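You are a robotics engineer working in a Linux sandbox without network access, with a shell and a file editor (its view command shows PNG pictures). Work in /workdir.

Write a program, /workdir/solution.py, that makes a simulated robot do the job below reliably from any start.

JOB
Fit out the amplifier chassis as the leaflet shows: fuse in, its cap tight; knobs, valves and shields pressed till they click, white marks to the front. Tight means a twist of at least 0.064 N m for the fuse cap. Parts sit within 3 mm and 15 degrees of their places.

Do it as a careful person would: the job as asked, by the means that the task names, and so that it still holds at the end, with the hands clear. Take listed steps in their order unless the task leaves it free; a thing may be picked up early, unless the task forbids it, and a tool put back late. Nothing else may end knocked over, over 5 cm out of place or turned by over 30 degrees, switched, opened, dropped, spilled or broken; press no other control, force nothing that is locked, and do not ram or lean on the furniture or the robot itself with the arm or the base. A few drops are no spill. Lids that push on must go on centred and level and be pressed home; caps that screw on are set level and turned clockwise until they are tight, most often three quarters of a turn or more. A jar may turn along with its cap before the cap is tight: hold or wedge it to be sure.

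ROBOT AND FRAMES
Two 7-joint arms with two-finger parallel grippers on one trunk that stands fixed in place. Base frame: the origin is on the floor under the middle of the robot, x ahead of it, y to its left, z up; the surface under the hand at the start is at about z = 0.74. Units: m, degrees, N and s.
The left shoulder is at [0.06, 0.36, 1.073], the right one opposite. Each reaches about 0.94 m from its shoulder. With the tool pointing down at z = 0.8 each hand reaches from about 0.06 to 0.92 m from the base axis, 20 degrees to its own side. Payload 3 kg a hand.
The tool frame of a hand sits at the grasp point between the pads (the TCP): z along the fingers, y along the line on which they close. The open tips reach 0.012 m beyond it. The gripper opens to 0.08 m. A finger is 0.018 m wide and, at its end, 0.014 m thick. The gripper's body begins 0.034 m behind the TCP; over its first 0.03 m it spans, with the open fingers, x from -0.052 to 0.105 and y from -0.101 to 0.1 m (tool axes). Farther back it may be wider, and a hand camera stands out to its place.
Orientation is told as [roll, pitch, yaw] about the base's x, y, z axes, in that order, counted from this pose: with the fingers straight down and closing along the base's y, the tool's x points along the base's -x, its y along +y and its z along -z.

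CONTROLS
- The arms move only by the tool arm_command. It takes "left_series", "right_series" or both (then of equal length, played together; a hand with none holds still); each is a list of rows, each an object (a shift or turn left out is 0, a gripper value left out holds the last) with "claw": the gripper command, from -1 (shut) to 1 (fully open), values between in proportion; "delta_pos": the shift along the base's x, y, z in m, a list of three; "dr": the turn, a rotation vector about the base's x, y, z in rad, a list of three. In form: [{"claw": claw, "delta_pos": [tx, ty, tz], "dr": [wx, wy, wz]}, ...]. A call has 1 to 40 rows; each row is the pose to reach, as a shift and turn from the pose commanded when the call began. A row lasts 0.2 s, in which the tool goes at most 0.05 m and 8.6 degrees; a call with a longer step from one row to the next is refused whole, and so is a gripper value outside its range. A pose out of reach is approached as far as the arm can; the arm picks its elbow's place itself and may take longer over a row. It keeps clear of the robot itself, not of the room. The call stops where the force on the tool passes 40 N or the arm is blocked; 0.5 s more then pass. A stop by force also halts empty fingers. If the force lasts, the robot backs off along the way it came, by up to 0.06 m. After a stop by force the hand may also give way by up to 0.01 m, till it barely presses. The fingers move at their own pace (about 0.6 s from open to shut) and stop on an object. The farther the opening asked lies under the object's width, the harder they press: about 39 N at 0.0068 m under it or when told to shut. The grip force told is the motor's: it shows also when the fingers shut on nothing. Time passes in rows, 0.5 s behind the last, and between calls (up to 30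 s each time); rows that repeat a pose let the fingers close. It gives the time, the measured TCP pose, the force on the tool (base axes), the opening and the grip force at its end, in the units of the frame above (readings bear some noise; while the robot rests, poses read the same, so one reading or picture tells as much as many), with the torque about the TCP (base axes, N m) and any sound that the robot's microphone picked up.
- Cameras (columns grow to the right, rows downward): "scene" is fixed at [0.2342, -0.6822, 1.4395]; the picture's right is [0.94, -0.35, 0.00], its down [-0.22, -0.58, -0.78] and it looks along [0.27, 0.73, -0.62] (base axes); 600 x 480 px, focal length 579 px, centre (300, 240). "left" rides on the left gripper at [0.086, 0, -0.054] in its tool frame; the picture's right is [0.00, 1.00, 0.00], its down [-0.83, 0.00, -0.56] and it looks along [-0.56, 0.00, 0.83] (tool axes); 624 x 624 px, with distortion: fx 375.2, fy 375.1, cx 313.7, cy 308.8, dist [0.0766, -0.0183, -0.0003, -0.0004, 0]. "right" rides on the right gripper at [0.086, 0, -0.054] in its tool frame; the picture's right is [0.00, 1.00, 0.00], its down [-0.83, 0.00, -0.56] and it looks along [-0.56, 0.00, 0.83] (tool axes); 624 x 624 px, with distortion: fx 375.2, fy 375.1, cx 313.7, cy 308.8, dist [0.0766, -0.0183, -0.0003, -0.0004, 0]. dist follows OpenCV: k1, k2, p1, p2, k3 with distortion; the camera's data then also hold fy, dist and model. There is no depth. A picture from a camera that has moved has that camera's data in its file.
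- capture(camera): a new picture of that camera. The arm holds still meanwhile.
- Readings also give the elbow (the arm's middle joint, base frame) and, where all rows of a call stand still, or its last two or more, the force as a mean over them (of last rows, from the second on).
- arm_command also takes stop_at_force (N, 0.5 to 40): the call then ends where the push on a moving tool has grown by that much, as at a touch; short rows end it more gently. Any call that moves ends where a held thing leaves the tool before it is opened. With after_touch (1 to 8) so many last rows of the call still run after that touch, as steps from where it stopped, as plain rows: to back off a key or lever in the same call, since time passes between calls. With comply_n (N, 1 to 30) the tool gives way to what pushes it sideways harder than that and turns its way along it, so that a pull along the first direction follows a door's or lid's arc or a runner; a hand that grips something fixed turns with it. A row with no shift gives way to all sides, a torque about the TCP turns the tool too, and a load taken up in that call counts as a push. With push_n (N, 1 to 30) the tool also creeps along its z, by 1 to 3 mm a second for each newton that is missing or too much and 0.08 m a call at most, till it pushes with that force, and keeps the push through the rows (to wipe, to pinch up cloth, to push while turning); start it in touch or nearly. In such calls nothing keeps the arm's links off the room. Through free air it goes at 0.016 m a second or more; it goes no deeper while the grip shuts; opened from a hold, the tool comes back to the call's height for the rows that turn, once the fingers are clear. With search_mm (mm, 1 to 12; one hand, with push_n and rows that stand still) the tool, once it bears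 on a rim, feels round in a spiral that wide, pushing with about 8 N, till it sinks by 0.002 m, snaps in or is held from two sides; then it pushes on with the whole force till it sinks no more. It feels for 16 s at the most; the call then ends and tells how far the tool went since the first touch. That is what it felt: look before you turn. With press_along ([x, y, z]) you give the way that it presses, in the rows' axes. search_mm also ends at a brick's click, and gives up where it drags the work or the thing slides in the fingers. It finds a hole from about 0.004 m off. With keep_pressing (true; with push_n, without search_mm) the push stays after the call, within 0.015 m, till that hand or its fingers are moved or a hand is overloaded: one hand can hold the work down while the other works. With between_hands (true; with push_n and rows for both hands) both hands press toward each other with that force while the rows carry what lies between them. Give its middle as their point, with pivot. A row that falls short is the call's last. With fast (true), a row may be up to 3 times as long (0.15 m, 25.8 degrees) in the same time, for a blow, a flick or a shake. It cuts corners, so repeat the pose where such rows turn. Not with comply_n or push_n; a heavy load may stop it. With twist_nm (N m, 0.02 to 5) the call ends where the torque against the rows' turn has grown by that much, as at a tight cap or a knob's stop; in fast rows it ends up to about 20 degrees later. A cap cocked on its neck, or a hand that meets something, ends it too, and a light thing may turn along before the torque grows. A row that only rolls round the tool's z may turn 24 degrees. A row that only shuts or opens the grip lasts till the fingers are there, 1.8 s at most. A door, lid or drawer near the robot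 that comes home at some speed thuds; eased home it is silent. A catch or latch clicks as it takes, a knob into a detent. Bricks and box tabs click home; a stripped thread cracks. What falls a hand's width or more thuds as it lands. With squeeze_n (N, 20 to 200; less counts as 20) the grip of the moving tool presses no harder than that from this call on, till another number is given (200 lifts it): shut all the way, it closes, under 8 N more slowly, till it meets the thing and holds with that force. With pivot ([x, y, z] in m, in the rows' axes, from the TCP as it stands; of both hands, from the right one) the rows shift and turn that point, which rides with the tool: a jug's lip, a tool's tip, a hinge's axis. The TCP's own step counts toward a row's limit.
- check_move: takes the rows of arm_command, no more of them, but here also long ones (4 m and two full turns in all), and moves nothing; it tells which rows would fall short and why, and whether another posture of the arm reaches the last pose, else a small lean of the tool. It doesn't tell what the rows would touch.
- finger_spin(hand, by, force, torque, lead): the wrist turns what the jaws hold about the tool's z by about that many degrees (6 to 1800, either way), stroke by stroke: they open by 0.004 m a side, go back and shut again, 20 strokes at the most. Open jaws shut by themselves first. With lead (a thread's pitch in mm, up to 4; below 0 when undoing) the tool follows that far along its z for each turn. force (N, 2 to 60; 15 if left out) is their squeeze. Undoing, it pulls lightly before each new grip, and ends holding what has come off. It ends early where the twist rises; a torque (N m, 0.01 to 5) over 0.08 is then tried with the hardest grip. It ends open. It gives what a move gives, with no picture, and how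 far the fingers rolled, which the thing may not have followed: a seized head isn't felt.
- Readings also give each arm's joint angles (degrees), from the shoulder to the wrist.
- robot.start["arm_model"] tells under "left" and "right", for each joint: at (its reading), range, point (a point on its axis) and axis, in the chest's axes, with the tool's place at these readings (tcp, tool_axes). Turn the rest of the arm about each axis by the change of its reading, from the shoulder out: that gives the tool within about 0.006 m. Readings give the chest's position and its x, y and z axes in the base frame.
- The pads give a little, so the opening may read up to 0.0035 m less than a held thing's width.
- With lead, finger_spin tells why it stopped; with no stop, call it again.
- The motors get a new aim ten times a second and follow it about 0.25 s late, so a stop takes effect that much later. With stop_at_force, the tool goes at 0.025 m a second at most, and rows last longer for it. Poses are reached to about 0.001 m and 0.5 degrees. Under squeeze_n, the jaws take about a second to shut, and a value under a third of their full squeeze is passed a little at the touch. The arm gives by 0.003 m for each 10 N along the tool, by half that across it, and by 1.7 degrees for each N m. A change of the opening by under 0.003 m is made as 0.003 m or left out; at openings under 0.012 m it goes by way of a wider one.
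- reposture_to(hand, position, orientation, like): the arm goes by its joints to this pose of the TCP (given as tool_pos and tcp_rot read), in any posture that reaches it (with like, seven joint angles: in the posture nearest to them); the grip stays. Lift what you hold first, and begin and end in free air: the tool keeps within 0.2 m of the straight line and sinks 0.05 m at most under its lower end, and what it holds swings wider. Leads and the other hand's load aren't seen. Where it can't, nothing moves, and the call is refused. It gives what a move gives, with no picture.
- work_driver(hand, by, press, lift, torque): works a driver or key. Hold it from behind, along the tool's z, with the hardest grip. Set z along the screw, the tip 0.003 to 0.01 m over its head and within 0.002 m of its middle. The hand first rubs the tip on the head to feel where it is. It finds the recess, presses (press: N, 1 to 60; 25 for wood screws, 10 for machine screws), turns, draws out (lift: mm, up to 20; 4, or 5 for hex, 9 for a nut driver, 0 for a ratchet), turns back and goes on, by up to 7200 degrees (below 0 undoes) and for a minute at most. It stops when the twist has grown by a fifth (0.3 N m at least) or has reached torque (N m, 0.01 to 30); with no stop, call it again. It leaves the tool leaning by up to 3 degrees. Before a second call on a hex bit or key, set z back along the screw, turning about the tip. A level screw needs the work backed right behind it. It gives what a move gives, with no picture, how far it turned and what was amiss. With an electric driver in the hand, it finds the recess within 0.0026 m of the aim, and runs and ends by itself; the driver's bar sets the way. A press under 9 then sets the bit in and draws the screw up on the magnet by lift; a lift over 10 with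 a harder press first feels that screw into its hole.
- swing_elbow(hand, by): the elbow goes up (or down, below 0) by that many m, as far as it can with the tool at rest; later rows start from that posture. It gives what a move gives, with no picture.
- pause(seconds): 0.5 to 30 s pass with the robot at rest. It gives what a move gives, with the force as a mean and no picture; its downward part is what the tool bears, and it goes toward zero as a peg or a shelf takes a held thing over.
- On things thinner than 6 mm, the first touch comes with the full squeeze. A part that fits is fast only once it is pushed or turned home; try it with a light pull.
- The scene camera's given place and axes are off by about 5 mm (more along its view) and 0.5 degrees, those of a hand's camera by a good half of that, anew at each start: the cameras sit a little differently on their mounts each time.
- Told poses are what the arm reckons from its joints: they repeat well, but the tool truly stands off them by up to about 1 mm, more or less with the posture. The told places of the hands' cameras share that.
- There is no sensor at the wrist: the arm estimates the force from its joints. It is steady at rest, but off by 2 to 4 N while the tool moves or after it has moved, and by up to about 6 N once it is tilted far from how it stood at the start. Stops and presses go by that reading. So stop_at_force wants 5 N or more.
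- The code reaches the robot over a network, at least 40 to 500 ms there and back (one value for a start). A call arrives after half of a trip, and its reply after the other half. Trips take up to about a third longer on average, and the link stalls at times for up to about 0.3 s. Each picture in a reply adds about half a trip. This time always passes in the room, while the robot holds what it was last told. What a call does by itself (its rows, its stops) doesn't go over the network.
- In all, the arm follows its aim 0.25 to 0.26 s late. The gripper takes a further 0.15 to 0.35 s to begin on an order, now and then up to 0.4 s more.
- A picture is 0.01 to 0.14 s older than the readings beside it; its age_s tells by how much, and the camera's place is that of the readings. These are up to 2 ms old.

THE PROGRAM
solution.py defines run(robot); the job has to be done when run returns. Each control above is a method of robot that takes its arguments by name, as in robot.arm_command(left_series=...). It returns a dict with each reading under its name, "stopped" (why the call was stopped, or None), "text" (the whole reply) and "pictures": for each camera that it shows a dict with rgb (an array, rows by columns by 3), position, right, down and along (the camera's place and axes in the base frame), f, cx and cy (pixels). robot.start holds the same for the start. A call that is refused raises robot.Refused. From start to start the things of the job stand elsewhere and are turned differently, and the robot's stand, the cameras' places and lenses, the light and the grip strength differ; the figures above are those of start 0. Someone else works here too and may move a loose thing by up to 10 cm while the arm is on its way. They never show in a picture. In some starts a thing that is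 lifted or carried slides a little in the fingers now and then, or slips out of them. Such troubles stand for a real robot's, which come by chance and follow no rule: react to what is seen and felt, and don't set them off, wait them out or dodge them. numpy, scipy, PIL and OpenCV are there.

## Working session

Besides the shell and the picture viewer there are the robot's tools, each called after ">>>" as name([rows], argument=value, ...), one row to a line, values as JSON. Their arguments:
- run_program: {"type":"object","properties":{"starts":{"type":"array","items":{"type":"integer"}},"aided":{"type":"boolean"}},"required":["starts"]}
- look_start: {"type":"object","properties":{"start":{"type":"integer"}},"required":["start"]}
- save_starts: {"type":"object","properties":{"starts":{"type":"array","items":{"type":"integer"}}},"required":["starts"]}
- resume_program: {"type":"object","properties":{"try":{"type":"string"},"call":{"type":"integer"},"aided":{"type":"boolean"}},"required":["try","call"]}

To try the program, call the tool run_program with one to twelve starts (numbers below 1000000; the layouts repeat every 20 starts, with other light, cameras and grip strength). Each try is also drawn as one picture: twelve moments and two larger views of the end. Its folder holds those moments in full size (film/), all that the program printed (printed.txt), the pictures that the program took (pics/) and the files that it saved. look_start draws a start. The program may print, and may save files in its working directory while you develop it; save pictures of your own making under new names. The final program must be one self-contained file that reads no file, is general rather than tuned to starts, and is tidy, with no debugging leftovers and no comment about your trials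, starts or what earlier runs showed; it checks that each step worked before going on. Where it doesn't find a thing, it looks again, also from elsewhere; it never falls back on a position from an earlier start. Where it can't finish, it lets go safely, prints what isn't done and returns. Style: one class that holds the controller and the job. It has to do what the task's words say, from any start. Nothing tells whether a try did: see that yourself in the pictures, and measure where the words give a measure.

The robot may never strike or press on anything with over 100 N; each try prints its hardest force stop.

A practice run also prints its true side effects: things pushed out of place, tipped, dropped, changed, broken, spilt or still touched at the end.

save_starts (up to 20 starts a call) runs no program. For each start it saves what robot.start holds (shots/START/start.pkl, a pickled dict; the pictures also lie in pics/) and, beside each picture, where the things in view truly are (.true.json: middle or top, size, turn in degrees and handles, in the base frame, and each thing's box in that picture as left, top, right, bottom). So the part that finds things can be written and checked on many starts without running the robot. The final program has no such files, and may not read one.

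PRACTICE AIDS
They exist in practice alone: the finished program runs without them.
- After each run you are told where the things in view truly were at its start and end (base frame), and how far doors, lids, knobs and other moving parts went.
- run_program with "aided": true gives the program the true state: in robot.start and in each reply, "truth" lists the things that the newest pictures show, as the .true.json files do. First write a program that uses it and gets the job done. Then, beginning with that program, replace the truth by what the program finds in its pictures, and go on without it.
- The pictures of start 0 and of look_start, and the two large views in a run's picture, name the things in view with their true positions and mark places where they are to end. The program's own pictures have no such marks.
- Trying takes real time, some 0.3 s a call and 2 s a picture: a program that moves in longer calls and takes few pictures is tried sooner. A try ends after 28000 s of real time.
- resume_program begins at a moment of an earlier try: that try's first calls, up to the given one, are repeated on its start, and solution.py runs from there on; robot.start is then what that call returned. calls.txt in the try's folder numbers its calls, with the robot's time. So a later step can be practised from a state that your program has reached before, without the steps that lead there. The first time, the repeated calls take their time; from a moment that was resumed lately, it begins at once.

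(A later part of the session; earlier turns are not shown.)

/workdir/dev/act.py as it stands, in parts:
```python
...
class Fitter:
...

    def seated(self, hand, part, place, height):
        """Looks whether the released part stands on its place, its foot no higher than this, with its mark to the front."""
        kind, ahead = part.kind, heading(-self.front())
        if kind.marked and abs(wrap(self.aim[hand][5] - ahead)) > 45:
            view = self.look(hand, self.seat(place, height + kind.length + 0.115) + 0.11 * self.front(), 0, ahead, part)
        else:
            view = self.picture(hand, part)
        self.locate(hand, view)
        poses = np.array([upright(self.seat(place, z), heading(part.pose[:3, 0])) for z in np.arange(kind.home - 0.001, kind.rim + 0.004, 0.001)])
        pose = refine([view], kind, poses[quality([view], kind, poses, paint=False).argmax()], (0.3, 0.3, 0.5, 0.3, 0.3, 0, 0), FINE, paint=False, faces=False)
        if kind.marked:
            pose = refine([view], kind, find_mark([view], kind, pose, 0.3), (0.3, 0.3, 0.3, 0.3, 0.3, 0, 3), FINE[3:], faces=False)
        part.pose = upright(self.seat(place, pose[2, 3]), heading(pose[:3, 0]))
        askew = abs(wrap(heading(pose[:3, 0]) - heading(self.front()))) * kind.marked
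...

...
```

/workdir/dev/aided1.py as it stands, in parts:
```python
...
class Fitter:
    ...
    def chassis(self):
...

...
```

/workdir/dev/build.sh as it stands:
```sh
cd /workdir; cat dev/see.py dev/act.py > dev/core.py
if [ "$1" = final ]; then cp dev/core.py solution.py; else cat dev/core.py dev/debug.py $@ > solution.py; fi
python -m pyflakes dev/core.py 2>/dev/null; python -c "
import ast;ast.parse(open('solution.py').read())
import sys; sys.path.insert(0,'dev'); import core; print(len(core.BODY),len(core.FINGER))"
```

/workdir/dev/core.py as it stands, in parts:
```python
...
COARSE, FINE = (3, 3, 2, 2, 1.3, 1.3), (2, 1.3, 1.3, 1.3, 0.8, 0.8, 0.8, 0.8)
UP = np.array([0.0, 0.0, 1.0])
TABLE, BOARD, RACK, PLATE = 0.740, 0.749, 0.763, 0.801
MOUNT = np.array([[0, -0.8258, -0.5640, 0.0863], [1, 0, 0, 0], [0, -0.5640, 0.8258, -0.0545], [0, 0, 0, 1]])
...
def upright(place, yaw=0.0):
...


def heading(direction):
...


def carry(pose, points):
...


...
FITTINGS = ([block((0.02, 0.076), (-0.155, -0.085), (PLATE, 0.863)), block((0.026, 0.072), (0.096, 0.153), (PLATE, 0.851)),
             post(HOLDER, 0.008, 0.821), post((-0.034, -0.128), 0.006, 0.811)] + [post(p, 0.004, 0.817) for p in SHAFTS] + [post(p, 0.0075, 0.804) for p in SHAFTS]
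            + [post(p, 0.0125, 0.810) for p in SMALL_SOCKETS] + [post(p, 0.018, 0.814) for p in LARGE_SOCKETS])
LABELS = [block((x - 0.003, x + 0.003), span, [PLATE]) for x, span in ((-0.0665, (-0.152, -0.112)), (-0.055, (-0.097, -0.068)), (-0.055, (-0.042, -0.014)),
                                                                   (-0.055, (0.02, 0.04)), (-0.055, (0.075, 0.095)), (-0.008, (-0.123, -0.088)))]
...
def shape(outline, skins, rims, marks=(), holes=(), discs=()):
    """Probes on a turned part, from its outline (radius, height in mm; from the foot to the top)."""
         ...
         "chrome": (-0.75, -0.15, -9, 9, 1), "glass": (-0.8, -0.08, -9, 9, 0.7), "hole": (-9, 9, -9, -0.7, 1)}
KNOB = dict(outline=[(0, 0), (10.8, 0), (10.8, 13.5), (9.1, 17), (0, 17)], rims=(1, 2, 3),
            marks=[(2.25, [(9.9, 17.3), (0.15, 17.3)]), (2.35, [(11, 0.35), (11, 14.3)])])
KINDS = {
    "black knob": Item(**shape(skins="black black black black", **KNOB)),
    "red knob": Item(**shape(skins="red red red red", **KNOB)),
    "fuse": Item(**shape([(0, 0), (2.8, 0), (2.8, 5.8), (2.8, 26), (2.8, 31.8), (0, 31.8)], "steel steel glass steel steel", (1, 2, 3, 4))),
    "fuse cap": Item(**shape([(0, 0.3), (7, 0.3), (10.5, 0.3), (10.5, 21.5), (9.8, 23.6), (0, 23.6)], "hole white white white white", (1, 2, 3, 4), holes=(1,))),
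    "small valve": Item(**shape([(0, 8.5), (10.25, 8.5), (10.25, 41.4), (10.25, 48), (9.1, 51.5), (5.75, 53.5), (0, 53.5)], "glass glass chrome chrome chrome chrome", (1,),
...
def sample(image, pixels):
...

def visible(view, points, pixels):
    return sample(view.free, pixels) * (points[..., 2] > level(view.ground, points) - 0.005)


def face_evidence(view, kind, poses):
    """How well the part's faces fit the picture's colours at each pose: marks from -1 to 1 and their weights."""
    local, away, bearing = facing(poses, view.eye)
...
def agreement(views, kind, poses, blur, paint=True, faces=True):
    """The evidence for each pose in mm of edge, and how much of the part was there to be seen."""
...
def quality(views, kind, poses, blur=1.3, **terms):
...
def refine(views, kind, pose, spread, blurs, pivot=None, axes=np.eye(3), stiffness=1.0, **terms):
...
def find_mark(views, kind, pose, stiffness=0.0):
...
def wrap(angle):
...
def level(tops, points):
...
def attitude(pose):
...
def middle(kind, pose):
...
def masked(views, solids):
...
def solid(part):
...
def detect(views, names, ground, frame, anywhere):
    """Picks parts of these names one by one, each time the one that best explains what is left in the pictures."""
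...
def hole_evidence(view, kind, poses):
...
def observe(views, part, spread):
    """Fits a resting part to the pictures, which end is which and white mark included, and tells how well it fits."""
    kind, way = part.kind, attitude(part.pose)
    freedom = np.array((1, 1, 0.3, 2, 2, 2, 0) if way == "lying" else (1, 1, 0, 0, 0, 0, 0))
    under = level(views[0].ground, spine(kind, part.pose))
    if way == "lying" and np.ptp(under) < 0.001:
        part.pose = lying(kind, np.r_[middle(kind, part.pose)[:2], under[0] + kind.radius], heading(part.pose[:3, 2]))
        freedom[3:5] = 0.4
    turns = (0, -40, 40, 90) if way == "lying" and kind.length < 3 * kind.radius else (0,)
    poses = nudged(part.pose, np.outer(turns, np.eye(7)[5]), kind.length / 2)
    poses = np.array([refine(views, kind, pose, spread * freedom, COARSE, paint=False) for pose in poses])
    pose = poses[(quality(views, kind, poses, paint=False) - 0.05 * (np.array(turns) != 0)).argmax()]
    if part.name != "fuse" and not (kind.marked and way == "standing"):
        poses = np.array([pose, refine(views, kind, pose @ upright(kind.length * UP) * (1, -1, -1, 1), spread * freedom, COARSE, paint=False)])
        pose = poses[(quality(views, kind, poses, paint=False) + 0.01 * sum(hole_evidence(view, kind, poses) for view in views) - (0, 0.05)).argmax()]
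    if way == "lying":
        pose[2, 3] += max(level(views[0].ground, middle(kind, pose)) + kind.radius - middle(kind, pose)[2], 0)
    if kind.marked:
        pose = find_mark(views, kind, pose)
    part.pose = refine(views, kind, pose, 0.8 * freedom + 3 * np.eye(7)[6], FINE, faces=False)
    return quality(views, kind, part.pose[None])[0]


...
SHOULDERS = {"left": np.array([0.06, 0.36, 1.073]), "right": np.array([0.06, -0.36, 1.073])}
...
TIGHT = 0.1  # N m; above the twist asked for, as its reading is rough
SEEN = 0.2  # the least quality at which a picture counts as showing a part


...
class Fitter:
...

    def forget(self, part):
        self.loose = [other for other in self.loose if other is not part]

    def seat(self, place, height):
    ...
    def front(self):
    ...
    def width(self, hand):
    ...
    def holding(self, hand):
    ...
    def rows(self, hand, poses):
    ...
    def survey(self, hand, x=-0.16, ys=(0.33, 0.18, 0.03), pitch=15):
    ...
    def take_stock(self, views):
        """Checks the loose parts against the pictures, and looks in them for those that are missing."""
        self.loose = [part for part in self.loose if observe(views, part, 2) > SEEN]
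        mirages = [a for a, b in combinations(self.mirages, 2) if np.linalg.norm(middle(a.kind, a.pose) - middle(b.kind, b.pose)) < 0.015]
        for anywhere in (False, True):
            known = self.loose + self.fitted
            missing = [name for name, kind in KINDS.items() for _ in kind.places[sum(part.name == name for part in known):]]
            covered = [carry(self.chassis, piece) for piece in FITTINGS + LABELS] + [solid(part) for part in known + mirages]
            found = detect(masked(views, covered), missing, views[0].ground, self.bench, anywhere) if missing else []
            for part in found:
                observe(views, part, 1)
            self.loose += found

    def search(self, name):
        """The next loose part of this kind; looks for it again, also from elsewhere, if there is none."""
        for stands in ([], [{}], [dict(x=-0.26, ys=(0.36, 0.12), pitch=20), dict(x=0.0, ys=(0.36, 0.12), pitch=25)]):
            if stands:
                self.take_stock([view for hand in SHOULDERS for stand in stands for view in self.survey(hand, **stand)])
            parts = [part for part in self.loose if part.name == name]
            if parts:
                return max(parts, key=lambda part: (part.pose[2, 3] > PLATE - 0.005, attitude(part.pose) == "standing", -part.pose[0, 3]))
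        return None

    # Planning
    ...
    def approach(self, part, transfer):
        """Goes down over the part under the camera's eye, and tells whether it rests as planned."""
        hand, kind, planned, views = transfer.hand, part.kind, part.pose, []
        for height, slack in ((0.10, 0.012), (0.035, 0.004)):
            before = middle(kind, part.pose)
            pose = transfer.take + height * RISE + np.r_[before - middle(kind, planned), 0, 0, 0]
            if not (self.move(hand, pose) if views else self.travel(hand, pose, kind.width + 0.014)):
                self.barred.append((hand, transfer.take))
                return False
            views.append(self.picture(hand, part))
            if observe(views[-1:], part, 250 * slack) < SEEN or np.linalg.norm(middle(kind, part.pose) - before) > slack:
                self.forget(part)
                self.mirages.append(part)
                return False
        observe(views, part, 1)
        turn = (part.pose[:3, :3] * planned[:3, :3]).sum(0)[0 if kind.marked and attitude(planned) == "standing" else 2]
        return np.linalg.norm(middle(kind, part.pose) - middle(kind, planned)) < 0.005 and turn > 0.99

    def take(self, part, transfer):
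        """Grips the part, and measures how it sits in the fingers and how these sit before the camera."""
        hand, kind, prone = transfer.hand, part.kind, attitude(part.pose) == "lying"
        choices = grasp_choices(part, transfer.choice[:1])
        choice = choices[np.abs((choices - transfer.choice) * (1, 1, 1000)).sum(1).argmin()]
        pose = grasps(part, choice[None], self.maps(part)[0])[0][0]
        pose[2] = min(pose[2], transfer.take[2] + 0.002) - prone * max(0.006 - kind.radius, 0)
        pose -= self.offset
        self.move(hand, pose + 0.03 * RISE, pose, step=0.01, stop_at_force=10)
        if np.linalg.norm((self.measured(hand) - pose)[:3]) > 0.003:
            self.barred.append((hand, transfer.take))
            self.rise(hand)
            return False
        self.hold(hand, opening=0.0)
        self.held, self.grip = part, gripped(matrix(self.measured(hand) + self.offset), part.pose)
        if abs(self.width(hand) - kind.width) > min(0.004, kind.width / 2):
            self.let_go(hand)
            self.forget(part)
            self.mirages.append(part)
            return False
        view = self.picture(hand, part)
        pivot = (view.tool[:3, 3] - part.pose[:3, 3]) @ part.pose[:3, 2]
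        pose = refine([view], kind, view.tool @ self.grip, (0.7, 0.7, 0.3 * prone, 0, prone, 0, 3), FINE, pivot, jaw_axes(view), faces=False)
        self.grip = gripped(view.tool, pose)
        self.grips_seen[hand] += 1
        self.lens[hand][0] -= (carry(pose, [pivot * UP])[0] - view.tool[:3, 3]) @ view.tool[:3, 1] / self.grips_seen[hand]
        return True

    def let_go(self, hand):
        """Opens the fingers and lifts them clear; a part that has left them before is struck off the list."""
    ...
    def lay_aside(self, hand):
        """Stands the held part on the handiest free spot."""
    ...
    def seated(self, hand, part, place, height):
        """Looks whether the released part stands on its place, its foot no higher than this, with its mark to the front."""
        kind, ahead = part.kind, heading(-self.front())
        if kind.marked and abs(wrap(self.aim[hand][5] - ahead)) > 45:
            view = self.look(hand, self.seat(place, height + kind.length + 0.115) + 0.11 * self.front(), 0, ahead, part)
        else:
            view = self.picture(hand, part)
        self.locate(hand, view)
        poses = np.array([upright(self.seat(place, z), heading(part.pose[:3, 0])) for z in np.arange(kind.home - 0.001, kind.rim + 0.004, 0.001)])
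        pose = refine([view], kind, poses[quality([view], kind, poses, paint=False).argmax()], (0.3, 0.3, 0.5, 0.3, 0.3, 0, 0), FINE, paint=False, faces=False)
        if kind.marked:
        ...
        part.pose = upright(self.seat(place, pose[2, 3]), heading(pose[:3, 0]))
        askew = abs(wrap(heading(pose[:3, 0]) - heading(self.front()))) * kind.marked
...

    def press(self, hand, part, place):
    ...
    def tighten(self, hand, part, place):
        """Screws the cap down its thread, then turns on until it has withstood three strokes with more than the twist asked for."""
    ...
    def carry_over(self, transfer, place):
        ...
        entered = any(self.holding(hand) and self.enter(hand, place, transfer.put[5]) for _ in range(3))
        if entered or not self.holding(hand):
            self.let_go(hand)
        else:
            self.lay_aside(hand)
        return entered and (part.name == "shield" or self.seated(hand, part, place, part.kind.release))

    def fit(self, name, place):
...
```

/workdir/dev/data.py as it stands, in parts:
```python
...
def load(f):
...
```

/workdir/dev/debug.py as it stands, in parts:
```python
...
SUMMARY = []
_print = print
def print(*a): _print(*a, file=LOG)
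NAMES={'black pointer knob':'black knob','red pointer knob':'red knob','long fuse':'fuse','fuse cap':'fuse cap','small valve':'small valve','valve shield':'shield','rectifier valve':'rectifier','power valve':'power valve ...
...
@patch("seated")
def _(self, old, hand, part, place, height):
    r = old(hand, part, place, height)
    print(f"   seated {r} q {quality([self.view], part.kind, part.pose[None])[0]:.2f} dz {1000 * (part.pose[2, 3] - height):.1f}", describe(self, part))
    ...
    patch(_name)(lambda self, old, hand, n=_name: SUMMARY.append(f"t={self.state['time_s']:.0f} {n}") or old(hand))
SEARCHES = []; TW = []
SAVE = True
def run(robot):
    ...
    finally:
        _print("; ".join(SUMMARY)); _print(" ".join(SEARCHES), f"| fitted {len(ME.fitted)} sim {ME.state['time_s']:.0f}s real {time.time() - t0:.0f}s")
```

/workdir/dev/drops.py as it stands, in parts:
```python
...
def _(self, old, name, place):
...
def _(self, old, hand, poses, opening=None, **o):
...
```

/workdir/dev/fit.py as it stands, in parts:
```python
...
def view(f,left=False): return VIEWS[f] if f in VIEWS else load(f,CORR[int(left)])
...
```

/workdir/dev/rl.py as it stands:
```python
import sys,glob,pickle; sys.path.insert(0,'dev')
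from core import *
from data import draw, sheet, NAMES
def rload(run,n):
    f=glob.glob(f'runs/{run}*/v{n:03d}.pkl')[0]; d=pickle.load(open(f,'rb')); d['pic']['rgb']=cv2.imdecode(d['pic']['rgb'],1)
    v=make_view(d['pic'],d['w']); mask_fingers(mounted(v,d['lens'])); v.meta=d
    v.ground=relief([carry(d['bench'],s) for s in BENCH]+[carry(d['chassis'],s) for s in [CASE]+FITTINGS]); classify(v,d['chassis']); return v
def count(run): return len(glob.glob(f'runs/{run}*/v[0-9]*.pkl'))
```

```bash
cd /workdir && python dev/cr.py 032_start232 25,26,29,30,31,38,39,40 0.487,0.147,0.760 45 && cp /tmp/v.png /tmp/v1.png && python dev/cr.py 032_start235 25,28,29,30 0.593,-0.023,0.76 45; python - <<'E'
import cv2, numpy as np
a=cv2.imread('/tmp/v1.png'); b=cv2.imread('/tmp/v.png'); w=max(a.shape[1],b.shape[1])
pad=lambda x: np.pad(x,((0,0),(0,w-x.shape[1]),(0,0)))
cv2.imwrite('/tmp/v.png',np.vstack([pad(a),pad(b)]))
E
```

```text
(no output)
```

View /tmp/v.png

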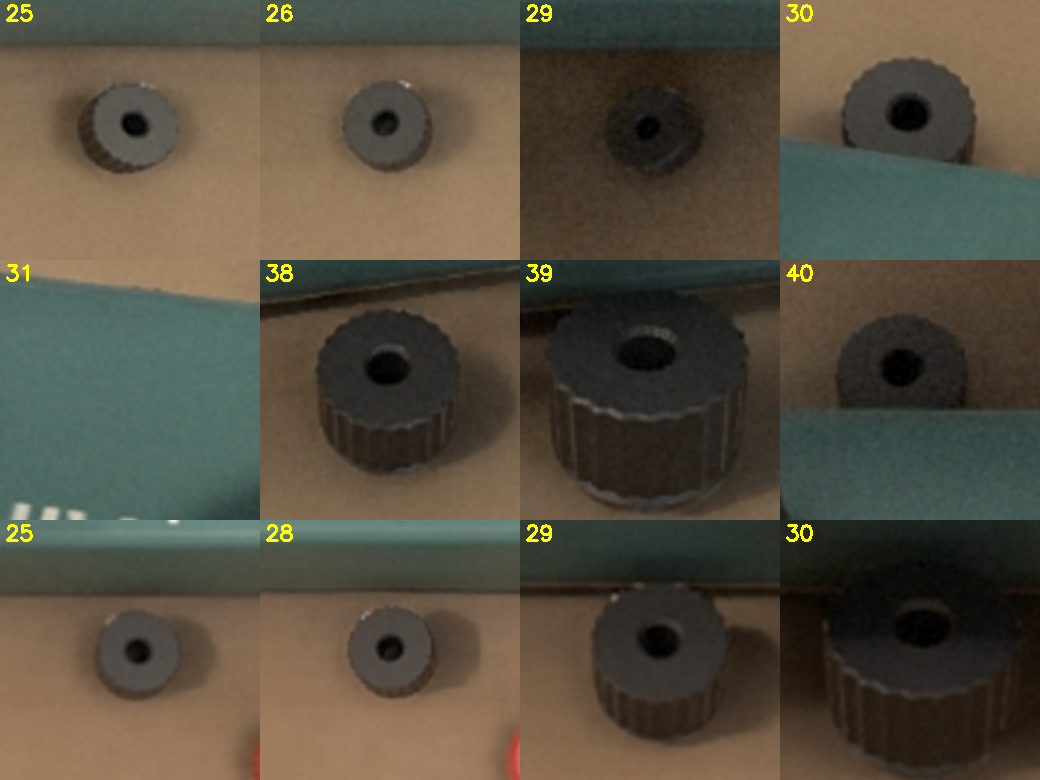

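```bash
cd /workdir && cp dev/core.py /tmp/core_old.py && python - <<'E'
p='dev/see.py'; s=open(p).read()
def rep(a,b,n=1):
    global s
    assert s.count(a)==n,(a,s.count(a)); s=s.replace(a,b)
rep('''outline=[(0, 0), (10.8, 0), (10.8, 13.5), (9.1, 17), (0, 17)], rims=(1, 2, 3),''','''outline=[(0, 0), (3.2, 0), (10.8, 0), (10.8, 13.5), (9.1, 17), (0, 17)], rims=(1, 2, 3, 4), holes=(1,),''')
rep('skins="black black black black"','skins="hole black black black black"')
rep('skins="red red red red"','skins="hole red red red red"')
rep('''def visible(view, points, pixels):
    return sample(view.free, pixels) * (points[..., 2] > level(view.ground, points) - 0.005)
''','''def visible(view, points, pixels):
    """How far each point is in view: not masked, not inside the ground and not behind the chassis."""
    sight = view.eye - points
    brink = points + sight * np.clip((PLATE - 0.0051 - points[..., 2:]) / np.maximum(sight[..., 2:], 0.001), 0, 1)
    return sample(view.free, pixels) * np.all([spot[..., 2] > level(view.ground, spot) - 0.005 for spot in (points, brink)], 0)
''')
rep('''    if part.name != "fuse" and not (kind.marked and way == "standing"):
        poses = np.array([pose, refine(views, kind, pose @ upright(kind.length * UP) * (1, -1, -1, 1), spread * freedom, COARSE, paint=False)])
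        pose = poses[(quality(views, kind, poses, paint=False) + 0.01 * sum(hole_evidence(view, kind, poses) for view in views) - (0, 0.05)).argmax()]
    if way == "lying":
        pose[2, 3] += max(level(views[0].ground, middle(kind, pose)) + kind.radius - middle(kind, pose)[2], 0)
    if kind.marked:
        pose = find_mark(views, kind, pose)
''','''    ends = [pose]
    if part.name != "fuse" and not (kind.racked and way == "standing"):
        ends.append(refine(views, kind, pose @ upright(kind.length * UP) * (1, -1, -1, 1), spread * freedom, COARSE, paint=False))
    ends = np.array([find_mark(views, kind, end) if kind.marked else end for end in ends])
    pose = ends[(quality(views, kind, ends) + 0.01 * sum(hole_evidence(view, kind, ends) for view in views) - 0.05 * np.arange(len(ends))).argmax()]
    if way == "lying":
        pose[2, 3] += max(level(views[0].ground, middle(kind, pose)) + kind.radius - middle(kind, pose)[2], 0)
''')
open(p,'w').write(s)

p='dev/act.py'; s=open(p).read()
rep('''SEEN = 0.2  # the least quality at which a picture counts as showing a part
''','''SEEN, ABSENT = 0.2, -0.1  # a part is there above the one quality and gone below the other; a hidden one's lies between
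''')
rep('''        mirages = [a for a, b in combinations(self.mirages, 2) if np.linalg.norm(middle(a.kind, a.pose) - middle(b.kind, b.pose)) < 0.015]
''','''        mirages = [a for a in self.mirages if sum(np.linalg.norm(middle(a.kind, a.pose) - middle(b.kind, b.pose)) < 0.015 for b in self.mirages) > 2]
''')
rep('''        """The next loose part of this kind; looks for it again, also from elsewhere, if there is none."""
        for stands in ([], [{}], [dict(x=-0.26, ys=(0.36, 0.12), pitch=20), dict(x=0.0, ys=(0.36, 0.12), pitch=25)]):
            if stands:
                self.take_stock([view for hand in SHOULDERS for stand in stands for view in self.survey(hand, **stand)])
            parts = [part for part in self.loose if part.name == name]
            if parts:
                return max(parts, key=lambda part: (part.pose[2, 3] > PLATE - 0.005, attitude(part.pose) == "standing", -part.pose[0, 3]))
        return None
''','''        """The next loose part of this kind; looks again, also from elsewhere, if one is missing."""
        for stands in ([{}], [dict(x=-0.26, ys=(0.36, 0.12), pitch=20), dict(x=0.0, ys=(0.36, 0.12), pitch=25)]):
            if name in self.missing():
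                self.take_stock([view for hand in SHOULDERS for stand in stands for view in self.survey(hand, **stand)])
        parts = [part for part in self.loose if part.name == name]
        return max(parts, key=lambda part: (part.pose[2, 3] > PLATE - 0.005, attitude(part.pose) == "standing", -part.pose[0, 3]), default=None)
''')
rep('''            known = self.loose + self.fitted
            missing = [name for name, kind in KINDS.items() for _ in kind.places[sum(part.name == name for part in known):]]
            covered = [carry(self.chassis, piece) for piece in FITTINGS + LABELS] + [solid(part) for part in known + mirages]
            found = detect(masked(views, covered), missing, views[0].ground, self.bench, anywhere) if missing else []
''','''            covered = [carry(self.chassis, piece) for piece in FITTINGS + LABELS] + [solid(part) for part in self.loose + self.fitted + mirages]
            found = detect(masked(views, covered), self.missing(), views[0].ground, self.bench, anywhere)
''')
rep('''    def forget(self, part):
        self.loose = [other for other in self.loose if other is not part]
''','''    def missing(self):
        return [name for name, kind in KINDS.items() for _ in kind.places[sum(part.name == name for part in self.loose + self.fitted):]]

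    def forget(self, part):
        self.loose = [other for other in self.loose if other is not part]

    def miss(self, part, transfer):
        """Notes that the part wasn't to be had where it seemed to be, so that it is looked for anew."""
        self.forget(part)
        self.mirages.append(part)
        self.barred.append((transfer.hand, transfer.take))
''')
rep('''250 * slack) < SEEN or np.linalg.norm(middle(kind, part.pose) - before) > slack:
                self.forget(part)
                self.mirages.append(part)
''','''250 * slack) < ABSENT or np.linalg.norm(middle(kind, part.pose) - before) > slack:
                self.miss(part, transfer)
''')
rep('''        if abs(self.width(hand) - kind.width) > min(0.004, kind.width / 2):
            self.let_go(hand)
            self.forget(part)
            self.mirages.append(part)
''','''        if not max(kind.width - 0.004, kind.width / 2) < self.width(hand) < 2 * kind.radius + 0.004:
            self.let_go(hand)
            self.miss(part, transfer)
''')
rep('''        if kind.marked and abs(wrap(self.aim[hand][5] - ahead)) > 45:
''','''        if kind.marked and abs(wrap(self.aim[hand][5] - ahead)) > 45 or np.linalg.norm((self.aim[hand][:3] - self.seat(place, 0))[:2]) > 0.03:
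''')
rep('''        askew = abs(wrap(heading(pose[:3, 0]) - heading(self.front()))) * kind.marked
        return quality([view], kind, pose[None])[0] > SEEN and pose[2, 3] < height + 0.0023 and askew < 9
''','''        if quality([view], kind, pose[None])[0] < SEEN:
            return False
        self.loose = [other for other in self.loose if other is not part] + [part]
        return pose[2, 3] < height + 0.0023 and abs(wrap(heading(pose[:3, 0]) - heading(self.front()))) * kind.marked < 9
''')
rep('''        if entered or not self.holding(hand):
            self.let_go(hand)
        else:
            self.lay_aside(hand)
        return entered and (part.name == "shield" or self.seated(hand, part, place, part.kind.release))
''','''        if self.holding(hand) and not entered:
            self.lay_aside(hand)
            return False
        self.let_go(hand)
        return entered and part.name == "shield" or self.seated(hand, part, place, part.kind.release)
''')
rep('''                self.forget(part)
                self.fitted.append(part)
                return name != "fuse cap" or any(self.tighten(hand, part, place) and self.seated(hand, part, place, part.kind.home) for _ in range(3))
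''','''                fast = name != "fuse cap" or any(self.tighten(hand, part, place) and self.seated(hand, part, place, part.kind.home) for _ in range(3))
                self.forget(part)
                self.fitted.append(part)
                return fast
''')
open(p,'w').write(s)
E
sh dev/build.sh dev/drops.py
cat > dev/kn.py <<'E'
# old/new observe on approach pictures of knobs
from rl import *
import importlib.util,time
sp=importlib.util.spec_from_file_location('old','/tmp/core_old.py'); old=importlib.util.module_from_spec(sp); sp.loader.exec_module(old)
np.set_printoptions(precision=1,suppress=True,linewidth=170); rows=[]
for run in sorted(sum([glob.glob(f'runs/{a}*') for a in sys.argv[1:]],[])):
    run=run.split('/')[1]
    for n in range(min(count(run),50)):
        d=pickle.load(open(f'runs/{run}/v{n:03d}.pkl','rb'))
        if d['held'] or not 0.033<d['w']<0.037: continue
        for name,pose in d['loose']:
            k=KINDS[name]
            if 'knob' not in name: continue
            told=np.eye(4); told[:3,:3]=np.array([d['pic'][a] for a in ('right','down','along')]).T; told[:3,3]=d['pic']['position']
            if np.linalg.norm(((told@np.linalg.inv(MOUNT))[:3,3]-middle(k,pose))[:2])>0.012: continue
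            T=[t for t in d['truth'] if NAMES.get(t['name'])==name and np.linalg.norm(middle(k,pose)-t['centre'])<0.01]
            v=rload(run,n); p=Item(name=name,kind=k,pose=pose.copy()); q=observe([v],p,2); tilt=np.degrees(np.arccos(np.clip(p.pose[2,2],-1,1)))
            if not T: print(run[:3],run[-3:],n,'no truth',f'q {q:.2f}'); continue
            t=T[0]; e=(middle(k,p.pose)-t['centre'])*1000; m=wrap(heading(p.pose[:3,0])-t['yaw']+90)
            rows.append((q,m))
            if t['tilt']>10 or tilt>10 or abs(m)>8 or q<0.45: print(run[:3],run[-3:],n,name[:6],f"T{t['tilt']} tilt {tilt:.0f} q {q:.2f} err {e} mark {m:.0f}")
print(len(rows),np.median(np.abs(rows),0))
E
python dev/kn.py 032 031 030
```

```text
1125 168
030 217 11 no truth q 0.80
031 222 23 no truth q -0.76
032 225 19 no truth q -0.78
032 232 30 black  T180 tilt 180 q 1.00 err [ 1.2 -0.1  0.5] mark -112
032 232 31 black  T180 tilt 0 q 0.03 err [-1.  -0.2  0.5] mark 92
032 232 38 black  T180 tilt 180 q 0.81 err [1.  0.2 0.5] mark -57
032 232 39 black  T180 tilt 180 q 0.58 err [0.2 0.5 0.5] mark 130
032 232 40 black  T180 tilt 180 q 0.76 err [ 0.3 -1.3  0.5] mark -117
032 232 41 black  T180 tilt 0 q -0.07 err [-1.7 -1.   0.5] mark 146
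032 235 29 black  T180 tilt 180 q 0.74 err [-1.  -0.7  0.5] mark -108
032 235 30 black  T180 tilt 180 q 0.31 err [-1.6 -0.1  0.5] mark 136
032 235 37 black  T180 tilt 180 q 1.03 err [-0.5 -0.6  0.5] mark -147
162 [1.  0.5]
```

```bash
cd /workdir && python - <<'E'
p='dev/see.py'; s=open(p).read()
def rep(a,b,n=1):
    global s
    assert s.count(a)==n,(a,s.count(a)); s=s.replace(a,b)
rep('''(PLATE - 0.0051 - points[..., 2:])''','''(PLATE - points[..., 2:])''')
rep('''np.all([spot[..., 2] > level(view.ground, spot) - 0.005 for spot in (points, brink)], 0)''','''(points[..., 2] > np.maximum(level(view.ground, points), level(view.ground, brink)) - 0.005)''')
open(p,'w').write(s)
p='dev/act.py'; s=open(p).read()
rep("SEEN, ABSENT = 0.2, -0.1","SEEN, ABSENT = 0.2, -0.2")
open(p,'w').write(s)
E
sh dev/build.sh dev/drops.py; python dev/kn.py 032_start232 032_start235 031_start222; cat dev/s1.py | head -30; python dev/s1.py 031_start218 031_start222 031_start223 031_start227 030_start210 030_start214 2>&1 | cut -c1-170 | tail -30
```

```text
1125 168
031 222 23 no truth q -0.76
032 232 30 black  T180 tilt 180 q 1.07 err [ 1.3 -0.   0.5] mark -79
032 232 31 black  T180 tilt 0 q 0.00 err [-1.2 -0.1  0.5] mark -103
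032 232 38 black  T180 tilt 180 q 0.81 err [1.  0.2 0.5] mark -57
032 232 39 black  T180 tilt 180 q 0.58 err [0.2 0.5 0.5] mark 130
032 232 40 black  T180 tilt 180 q 0.85 err [ 0.4 -1.3  0.5] mark -19
032 232 41 black  T180 tilt 0 q 0.00 err [-1.6 -1.3  0.5] mark 149
032 235 29 black  T180 tilt 180 q 0.74 err [-1.  -0.7  0.5] mark -108
032 235 30 black  T180 tilt 180 q 0.31 err [-1.6 -0.1  0.5] mark 136
032 235 37 black  T180 tilt 0 q 1.12 err [-2.6 -0.6  0.5] mark 65
30 [1.  0.9]
from rl import *
import time
cv2.setNumThreads(1)
class R:
    start={h+k:v for h in SHOULDERS for k,v in (("_tool_pos",PARKED[h][:3]),("_tcp_rot",np.zeros(3)))}
def survey(run):
    log=open(glob.glob(f'runs/{run}*/log.txt')[0]).read(); n=log[:log.index('  stock ')].count('picture ')
    metas=[pickle.load(open(f,'rb')) for f in sorted(glob.glob(f'runs/{run}*/v[0-9]*.pkl'))[n-10:n+40]]
    me=Fitter(R); me.chassis=me.bench=metas[10]['bench']; views=[]
    for d in metas[:10]:
        d['pic']['rgb']=cv2.imdecode(d['pic']['rgb'],1); lens=next((m['lens'] for m in metas[10:] if m['hand']==d['hand']),None)
        if lens is None: lens=next(m['lens'] for m in map(lambda f:pickle.load(open(f,'rb')),sorted(glob.glob(f'runs/{run}*/v[0-9]*.pkl'))[n+40:]) if m['hand']==d['hand'])
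        v=make_view(d['pic'],d['w']); mask_fingers(mounted(v,lens)); v.meta=d; v.ground=relief(me.fixed()); classify(v,me.chassis); views.append(v)
    return me,views
if __name__=='__main__':
  from data import truths
  for run in sys.argv[1:]:
    me,views=survey(run); t0=time.time(); me.take_stock(views); T=truths(views); out=[]
    for p in me.loose:
        c=middle(p.kind,p.pose); t=min([t for t in T if t['name']==p.name],key=lambda t:np.linalg.norm(c-t['centre'])); e=(c-t['centre'])*1000
        if t['tilt']>45 or attitude(p.pose)!='standing' or np.abs(e).max()>3: out.append(f"{p.name} {attitude(p.pose)} e{e.round(1)} dh {wrap(heading(p.pose[:3,2])-t['yaw']+90):.0f} tilt {np.degrees(np.arccos(p.pose[2,2])):.0f}")
    print(run,len(me.loose),f'{time.time()-t0:.0f}s','; '.join(out),flush=True)
    for p in me.loose:
        if attitude(p.pose)!='standing':
            v=max(views,key=lambda v:agreement([v],p.kind,p.pose[None],1.3)[1][0]); cv2.imwrite(f'/tmp/s1_{run}_{p.name[:2]}.png',draw(v,p.kind,p.pose,1.6,(130,130),run[-3:]))
031_start218 15 22s 
031_start222 15 21s shield lying e[-1.2 -0.5 -1.4] dh 109 tilt 90
031_start223 15 23s fuse cap lying e[-1.  -0.3  0.5] dh 178 tilt 89
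031_start227 15 21s fuse cap lying e[-0.6 -2.1  0.5] dh 1 tilt 89
030_start210 15 18s fuse cap lying e[ 0.1 -1.4  0.7] dh 1 tilt 90
030_start214 15 19s shield lying e[-0.1  1.  -0.6] dh 51 tilt 90
```

```bash
cd /workdir && cat > dev/em.py <<'E'
# quality that seated() would see on seats that are empty or filled
from rl import *
import re
np.set_printoptions(precision=2,suppress=True,linewidth=170)
def q_seat(v,kind,place):
    seat=lambda z: carry(v.meta['chassis'],[(*place,z)])[0]
    poses=np.array([upright(seat(z),180) for z in np.arange(kind.home-0.001,kind.rim+0.004,0.001)])
    pose=refine([v],kind,poses[quality([v],kind,poses,paint=False).argmax()],(0.3,0.3,0.5,0.3,0.3,0,0),FINE,paint=False,faces=False)
    if kind.marked: pose=refine([v],kind,find_mark([v],kind,pose,0.3),(0.3,0.3,0.3,0.3,0.3,0,3),FINE[3:],faces=False)
    return quality([v],kind,pose[None])[0], agreement([v],kind,pose[None],1.3)[1][0]
res={}
for run in sorted(sum([glob.glob(f'runs/{a}*') for a in sys.argv[1:]],[])):
    run=run.split('/')[1]
    for n in range(10,count(run)):
        d=pickle.load(open(f'runs/{run}/v{n:03d}.pkl','rb'))
        if d['held'] or not d['truth']: continue
        told=np.eye(4); told[:3,:3]=np.array([d['pic'][a] for a in ('right','down','along')]).T; told[:3,3]=d['pic']['position']
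        tcp=(told@np.linalg.inv(MOUNT))[:3,3]; v=None
        for name,k in KINDS.items():
            for place in k.places:
                s=carry(d['chassis'],[(*place,k.home+k.length/2)])[0]
                if np.linalg.norm((tcp-s)[:2])>0.07 or tcp[2]<s[2]+0.02: continue
                at=[NAMES.get(t['name']) for t in d['truth'] if np.linalg.norm((s-t['centre'])[:2])<0.004 and NAMES.get(t['name'])]
                ok={'fuse':[[],['fuse']],'fuse cap':[['fuse'],[],['fuse cap'],['fuse','fuse cap'],['fuse cap','fuse']],'shield':[['small valve'],['small valve','shield'],['shield','small valve'],['shield']]}.get(name,[[],[name]])
                if at not in ok or len(res.get((name,name in at),[]))>=25: continue
                v=v or rload(run,n); q,seen=q_seat(v,k,place)
                if seen>30: res.setdefault((name,name in at),[]).append(q)
for key in sorted(res): r=np.array(res[key]); print(key,len(r),np.quantile(r,[0,.1,.5,.9,1]))
E
python dev/em.py 031 030
```

```text
('black knob', False) 25 [-0.54 -0.48 -0.43 -0.26  0.01]
('black knob', True) 25 [0.87 0.89 0.98 1.06 1.11]
('fuse', False) 2 [0.13 0.14 0.18 0.22 0.23]
('fuse', True) 12 [0.89 0.9  1.   1.1  1.14]
('fuse cap', False) 15 [-0.56 -0.49 -0.44 -0.28 -0.19]
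('fuse cap', True) 25 [0.7  1.12 1.22 1.39 1.41]
('power valve', False) 25 [-0.21 -0.14  0.07  0.25  0.41]
('power valve', True) 25 [0.59 0.78 0.96 1.1  1.16]
('rectifier', False) 25 [-0.29 -0.14  0.27  0.48  0.5 ]
('rectifier', True) 24 [0.59 0.68 0.81 0.98 1.08]
('red knob', False) 14 [-0.36 -0.3  -0.26  0.24  0.48]
('red knob', True) 25 [0.88 0.93 0.99 1.08 1.1 ]
('shield', False) 25 [-0.07 -0.05  0.04  0.46  0.5 ]
('shield', True) 25 [0.56 0.65 0.82 0.88 0.95]
('small valve', False) 25 [-0.2  -0.15  0.2   0.52  0.8 ]
('small valve', True) 25 [0.95 0.97 1.03 1.09 1.17]
```

```bash
cd /workdir && cat runs/02[89]*/log.txt runs/03*/log.txt | grep -E "^   seated" | awk '{print $4, $2, $6, $7, $8}' | sort -n | head -12; python dev/cr.py 032_start235 37 0.593,-0.023,0.76 45
```

```text
0.41 True 0.6 rectifier rel
0.46 True 0.1 rectifier rel
0.52 True 0.9 rectifier rel
0.54 True 0.5 rectifier rel
0.55 True 0.2 rectifier rel
0.65 True 0.4 rectifier rel
0.68 True 0.7 rectifier rel
0.69 True 0.2 fuse cap
0.73 True 0.5 power valve
0.74 True 0.7 rectifier rel
0.77 True -0.2 power valve
0.77 True -0.2 rectifier rel
```

View /tmp/v.png

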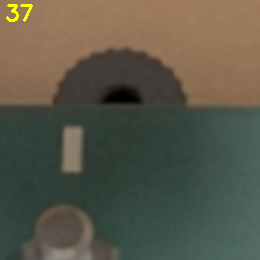

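```bash
cd /workdir && python - <<'E'
p='dev/act.py'; s=open(p).read()
def rep(a,b,n=1):
    global s
    assert s.count(a)==n,(a,s.count(a)); s=s.replace(a,b)
rep('''SEEN, ABSENT = 0.2, -0.2  # a part is there above the one quality and gone below the other; a hidden one's lies between
''','''SURE, LIKELY, ABSENT = 0.55, 0.2, -0.2  # qualities of a part's fit to the pictures; a hidden part's is 0
''')
rep("> SEEN]","> LIKELY]")
rep("def seated(self, hand, part, place, height):","def seated(self, hand, part, place, height, least=LIKELY):")
rep("[0] < SEEN:","[0] < least:")
rep('''or self.seated(hand, part, place, part.kind.release)
''','''or self.seated(hand, part, place, part.kind.release, LIKELY if entered else SURE)
''')
open(p,'w').write(s)
p='dev/debug.py'; s=open(p).read()
rep('''def _(self, old, hand, part, place, height):
    r = old(hand, part, place, height)''','''def _(self, old, hand, part, place, height, *a):
    r = old(hand, part, place, height, *a)''')
rep('''_print("; ".join(SUMMARY))''','''_print("; ".join(s for s in SUMMARY if not any(w in s for w in QUIET))[:900])''')
rep("SEARCHES = []; TW = []","SEARCHES = []; TW = []; QUIET = ['stock']")
rep('''_print(" ".join(SEARCHES), ''','''_print(" ".join(SEARCHES)[:120] * (len(QUIET) < 2), ''')
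open(p,'w').write(s)
E
echo 'QUIET += ["slid", "heard", "not seated"]' >> dev/drops.py; sh dev/build.sh dev/drops.py
```

```text
1125 168
```

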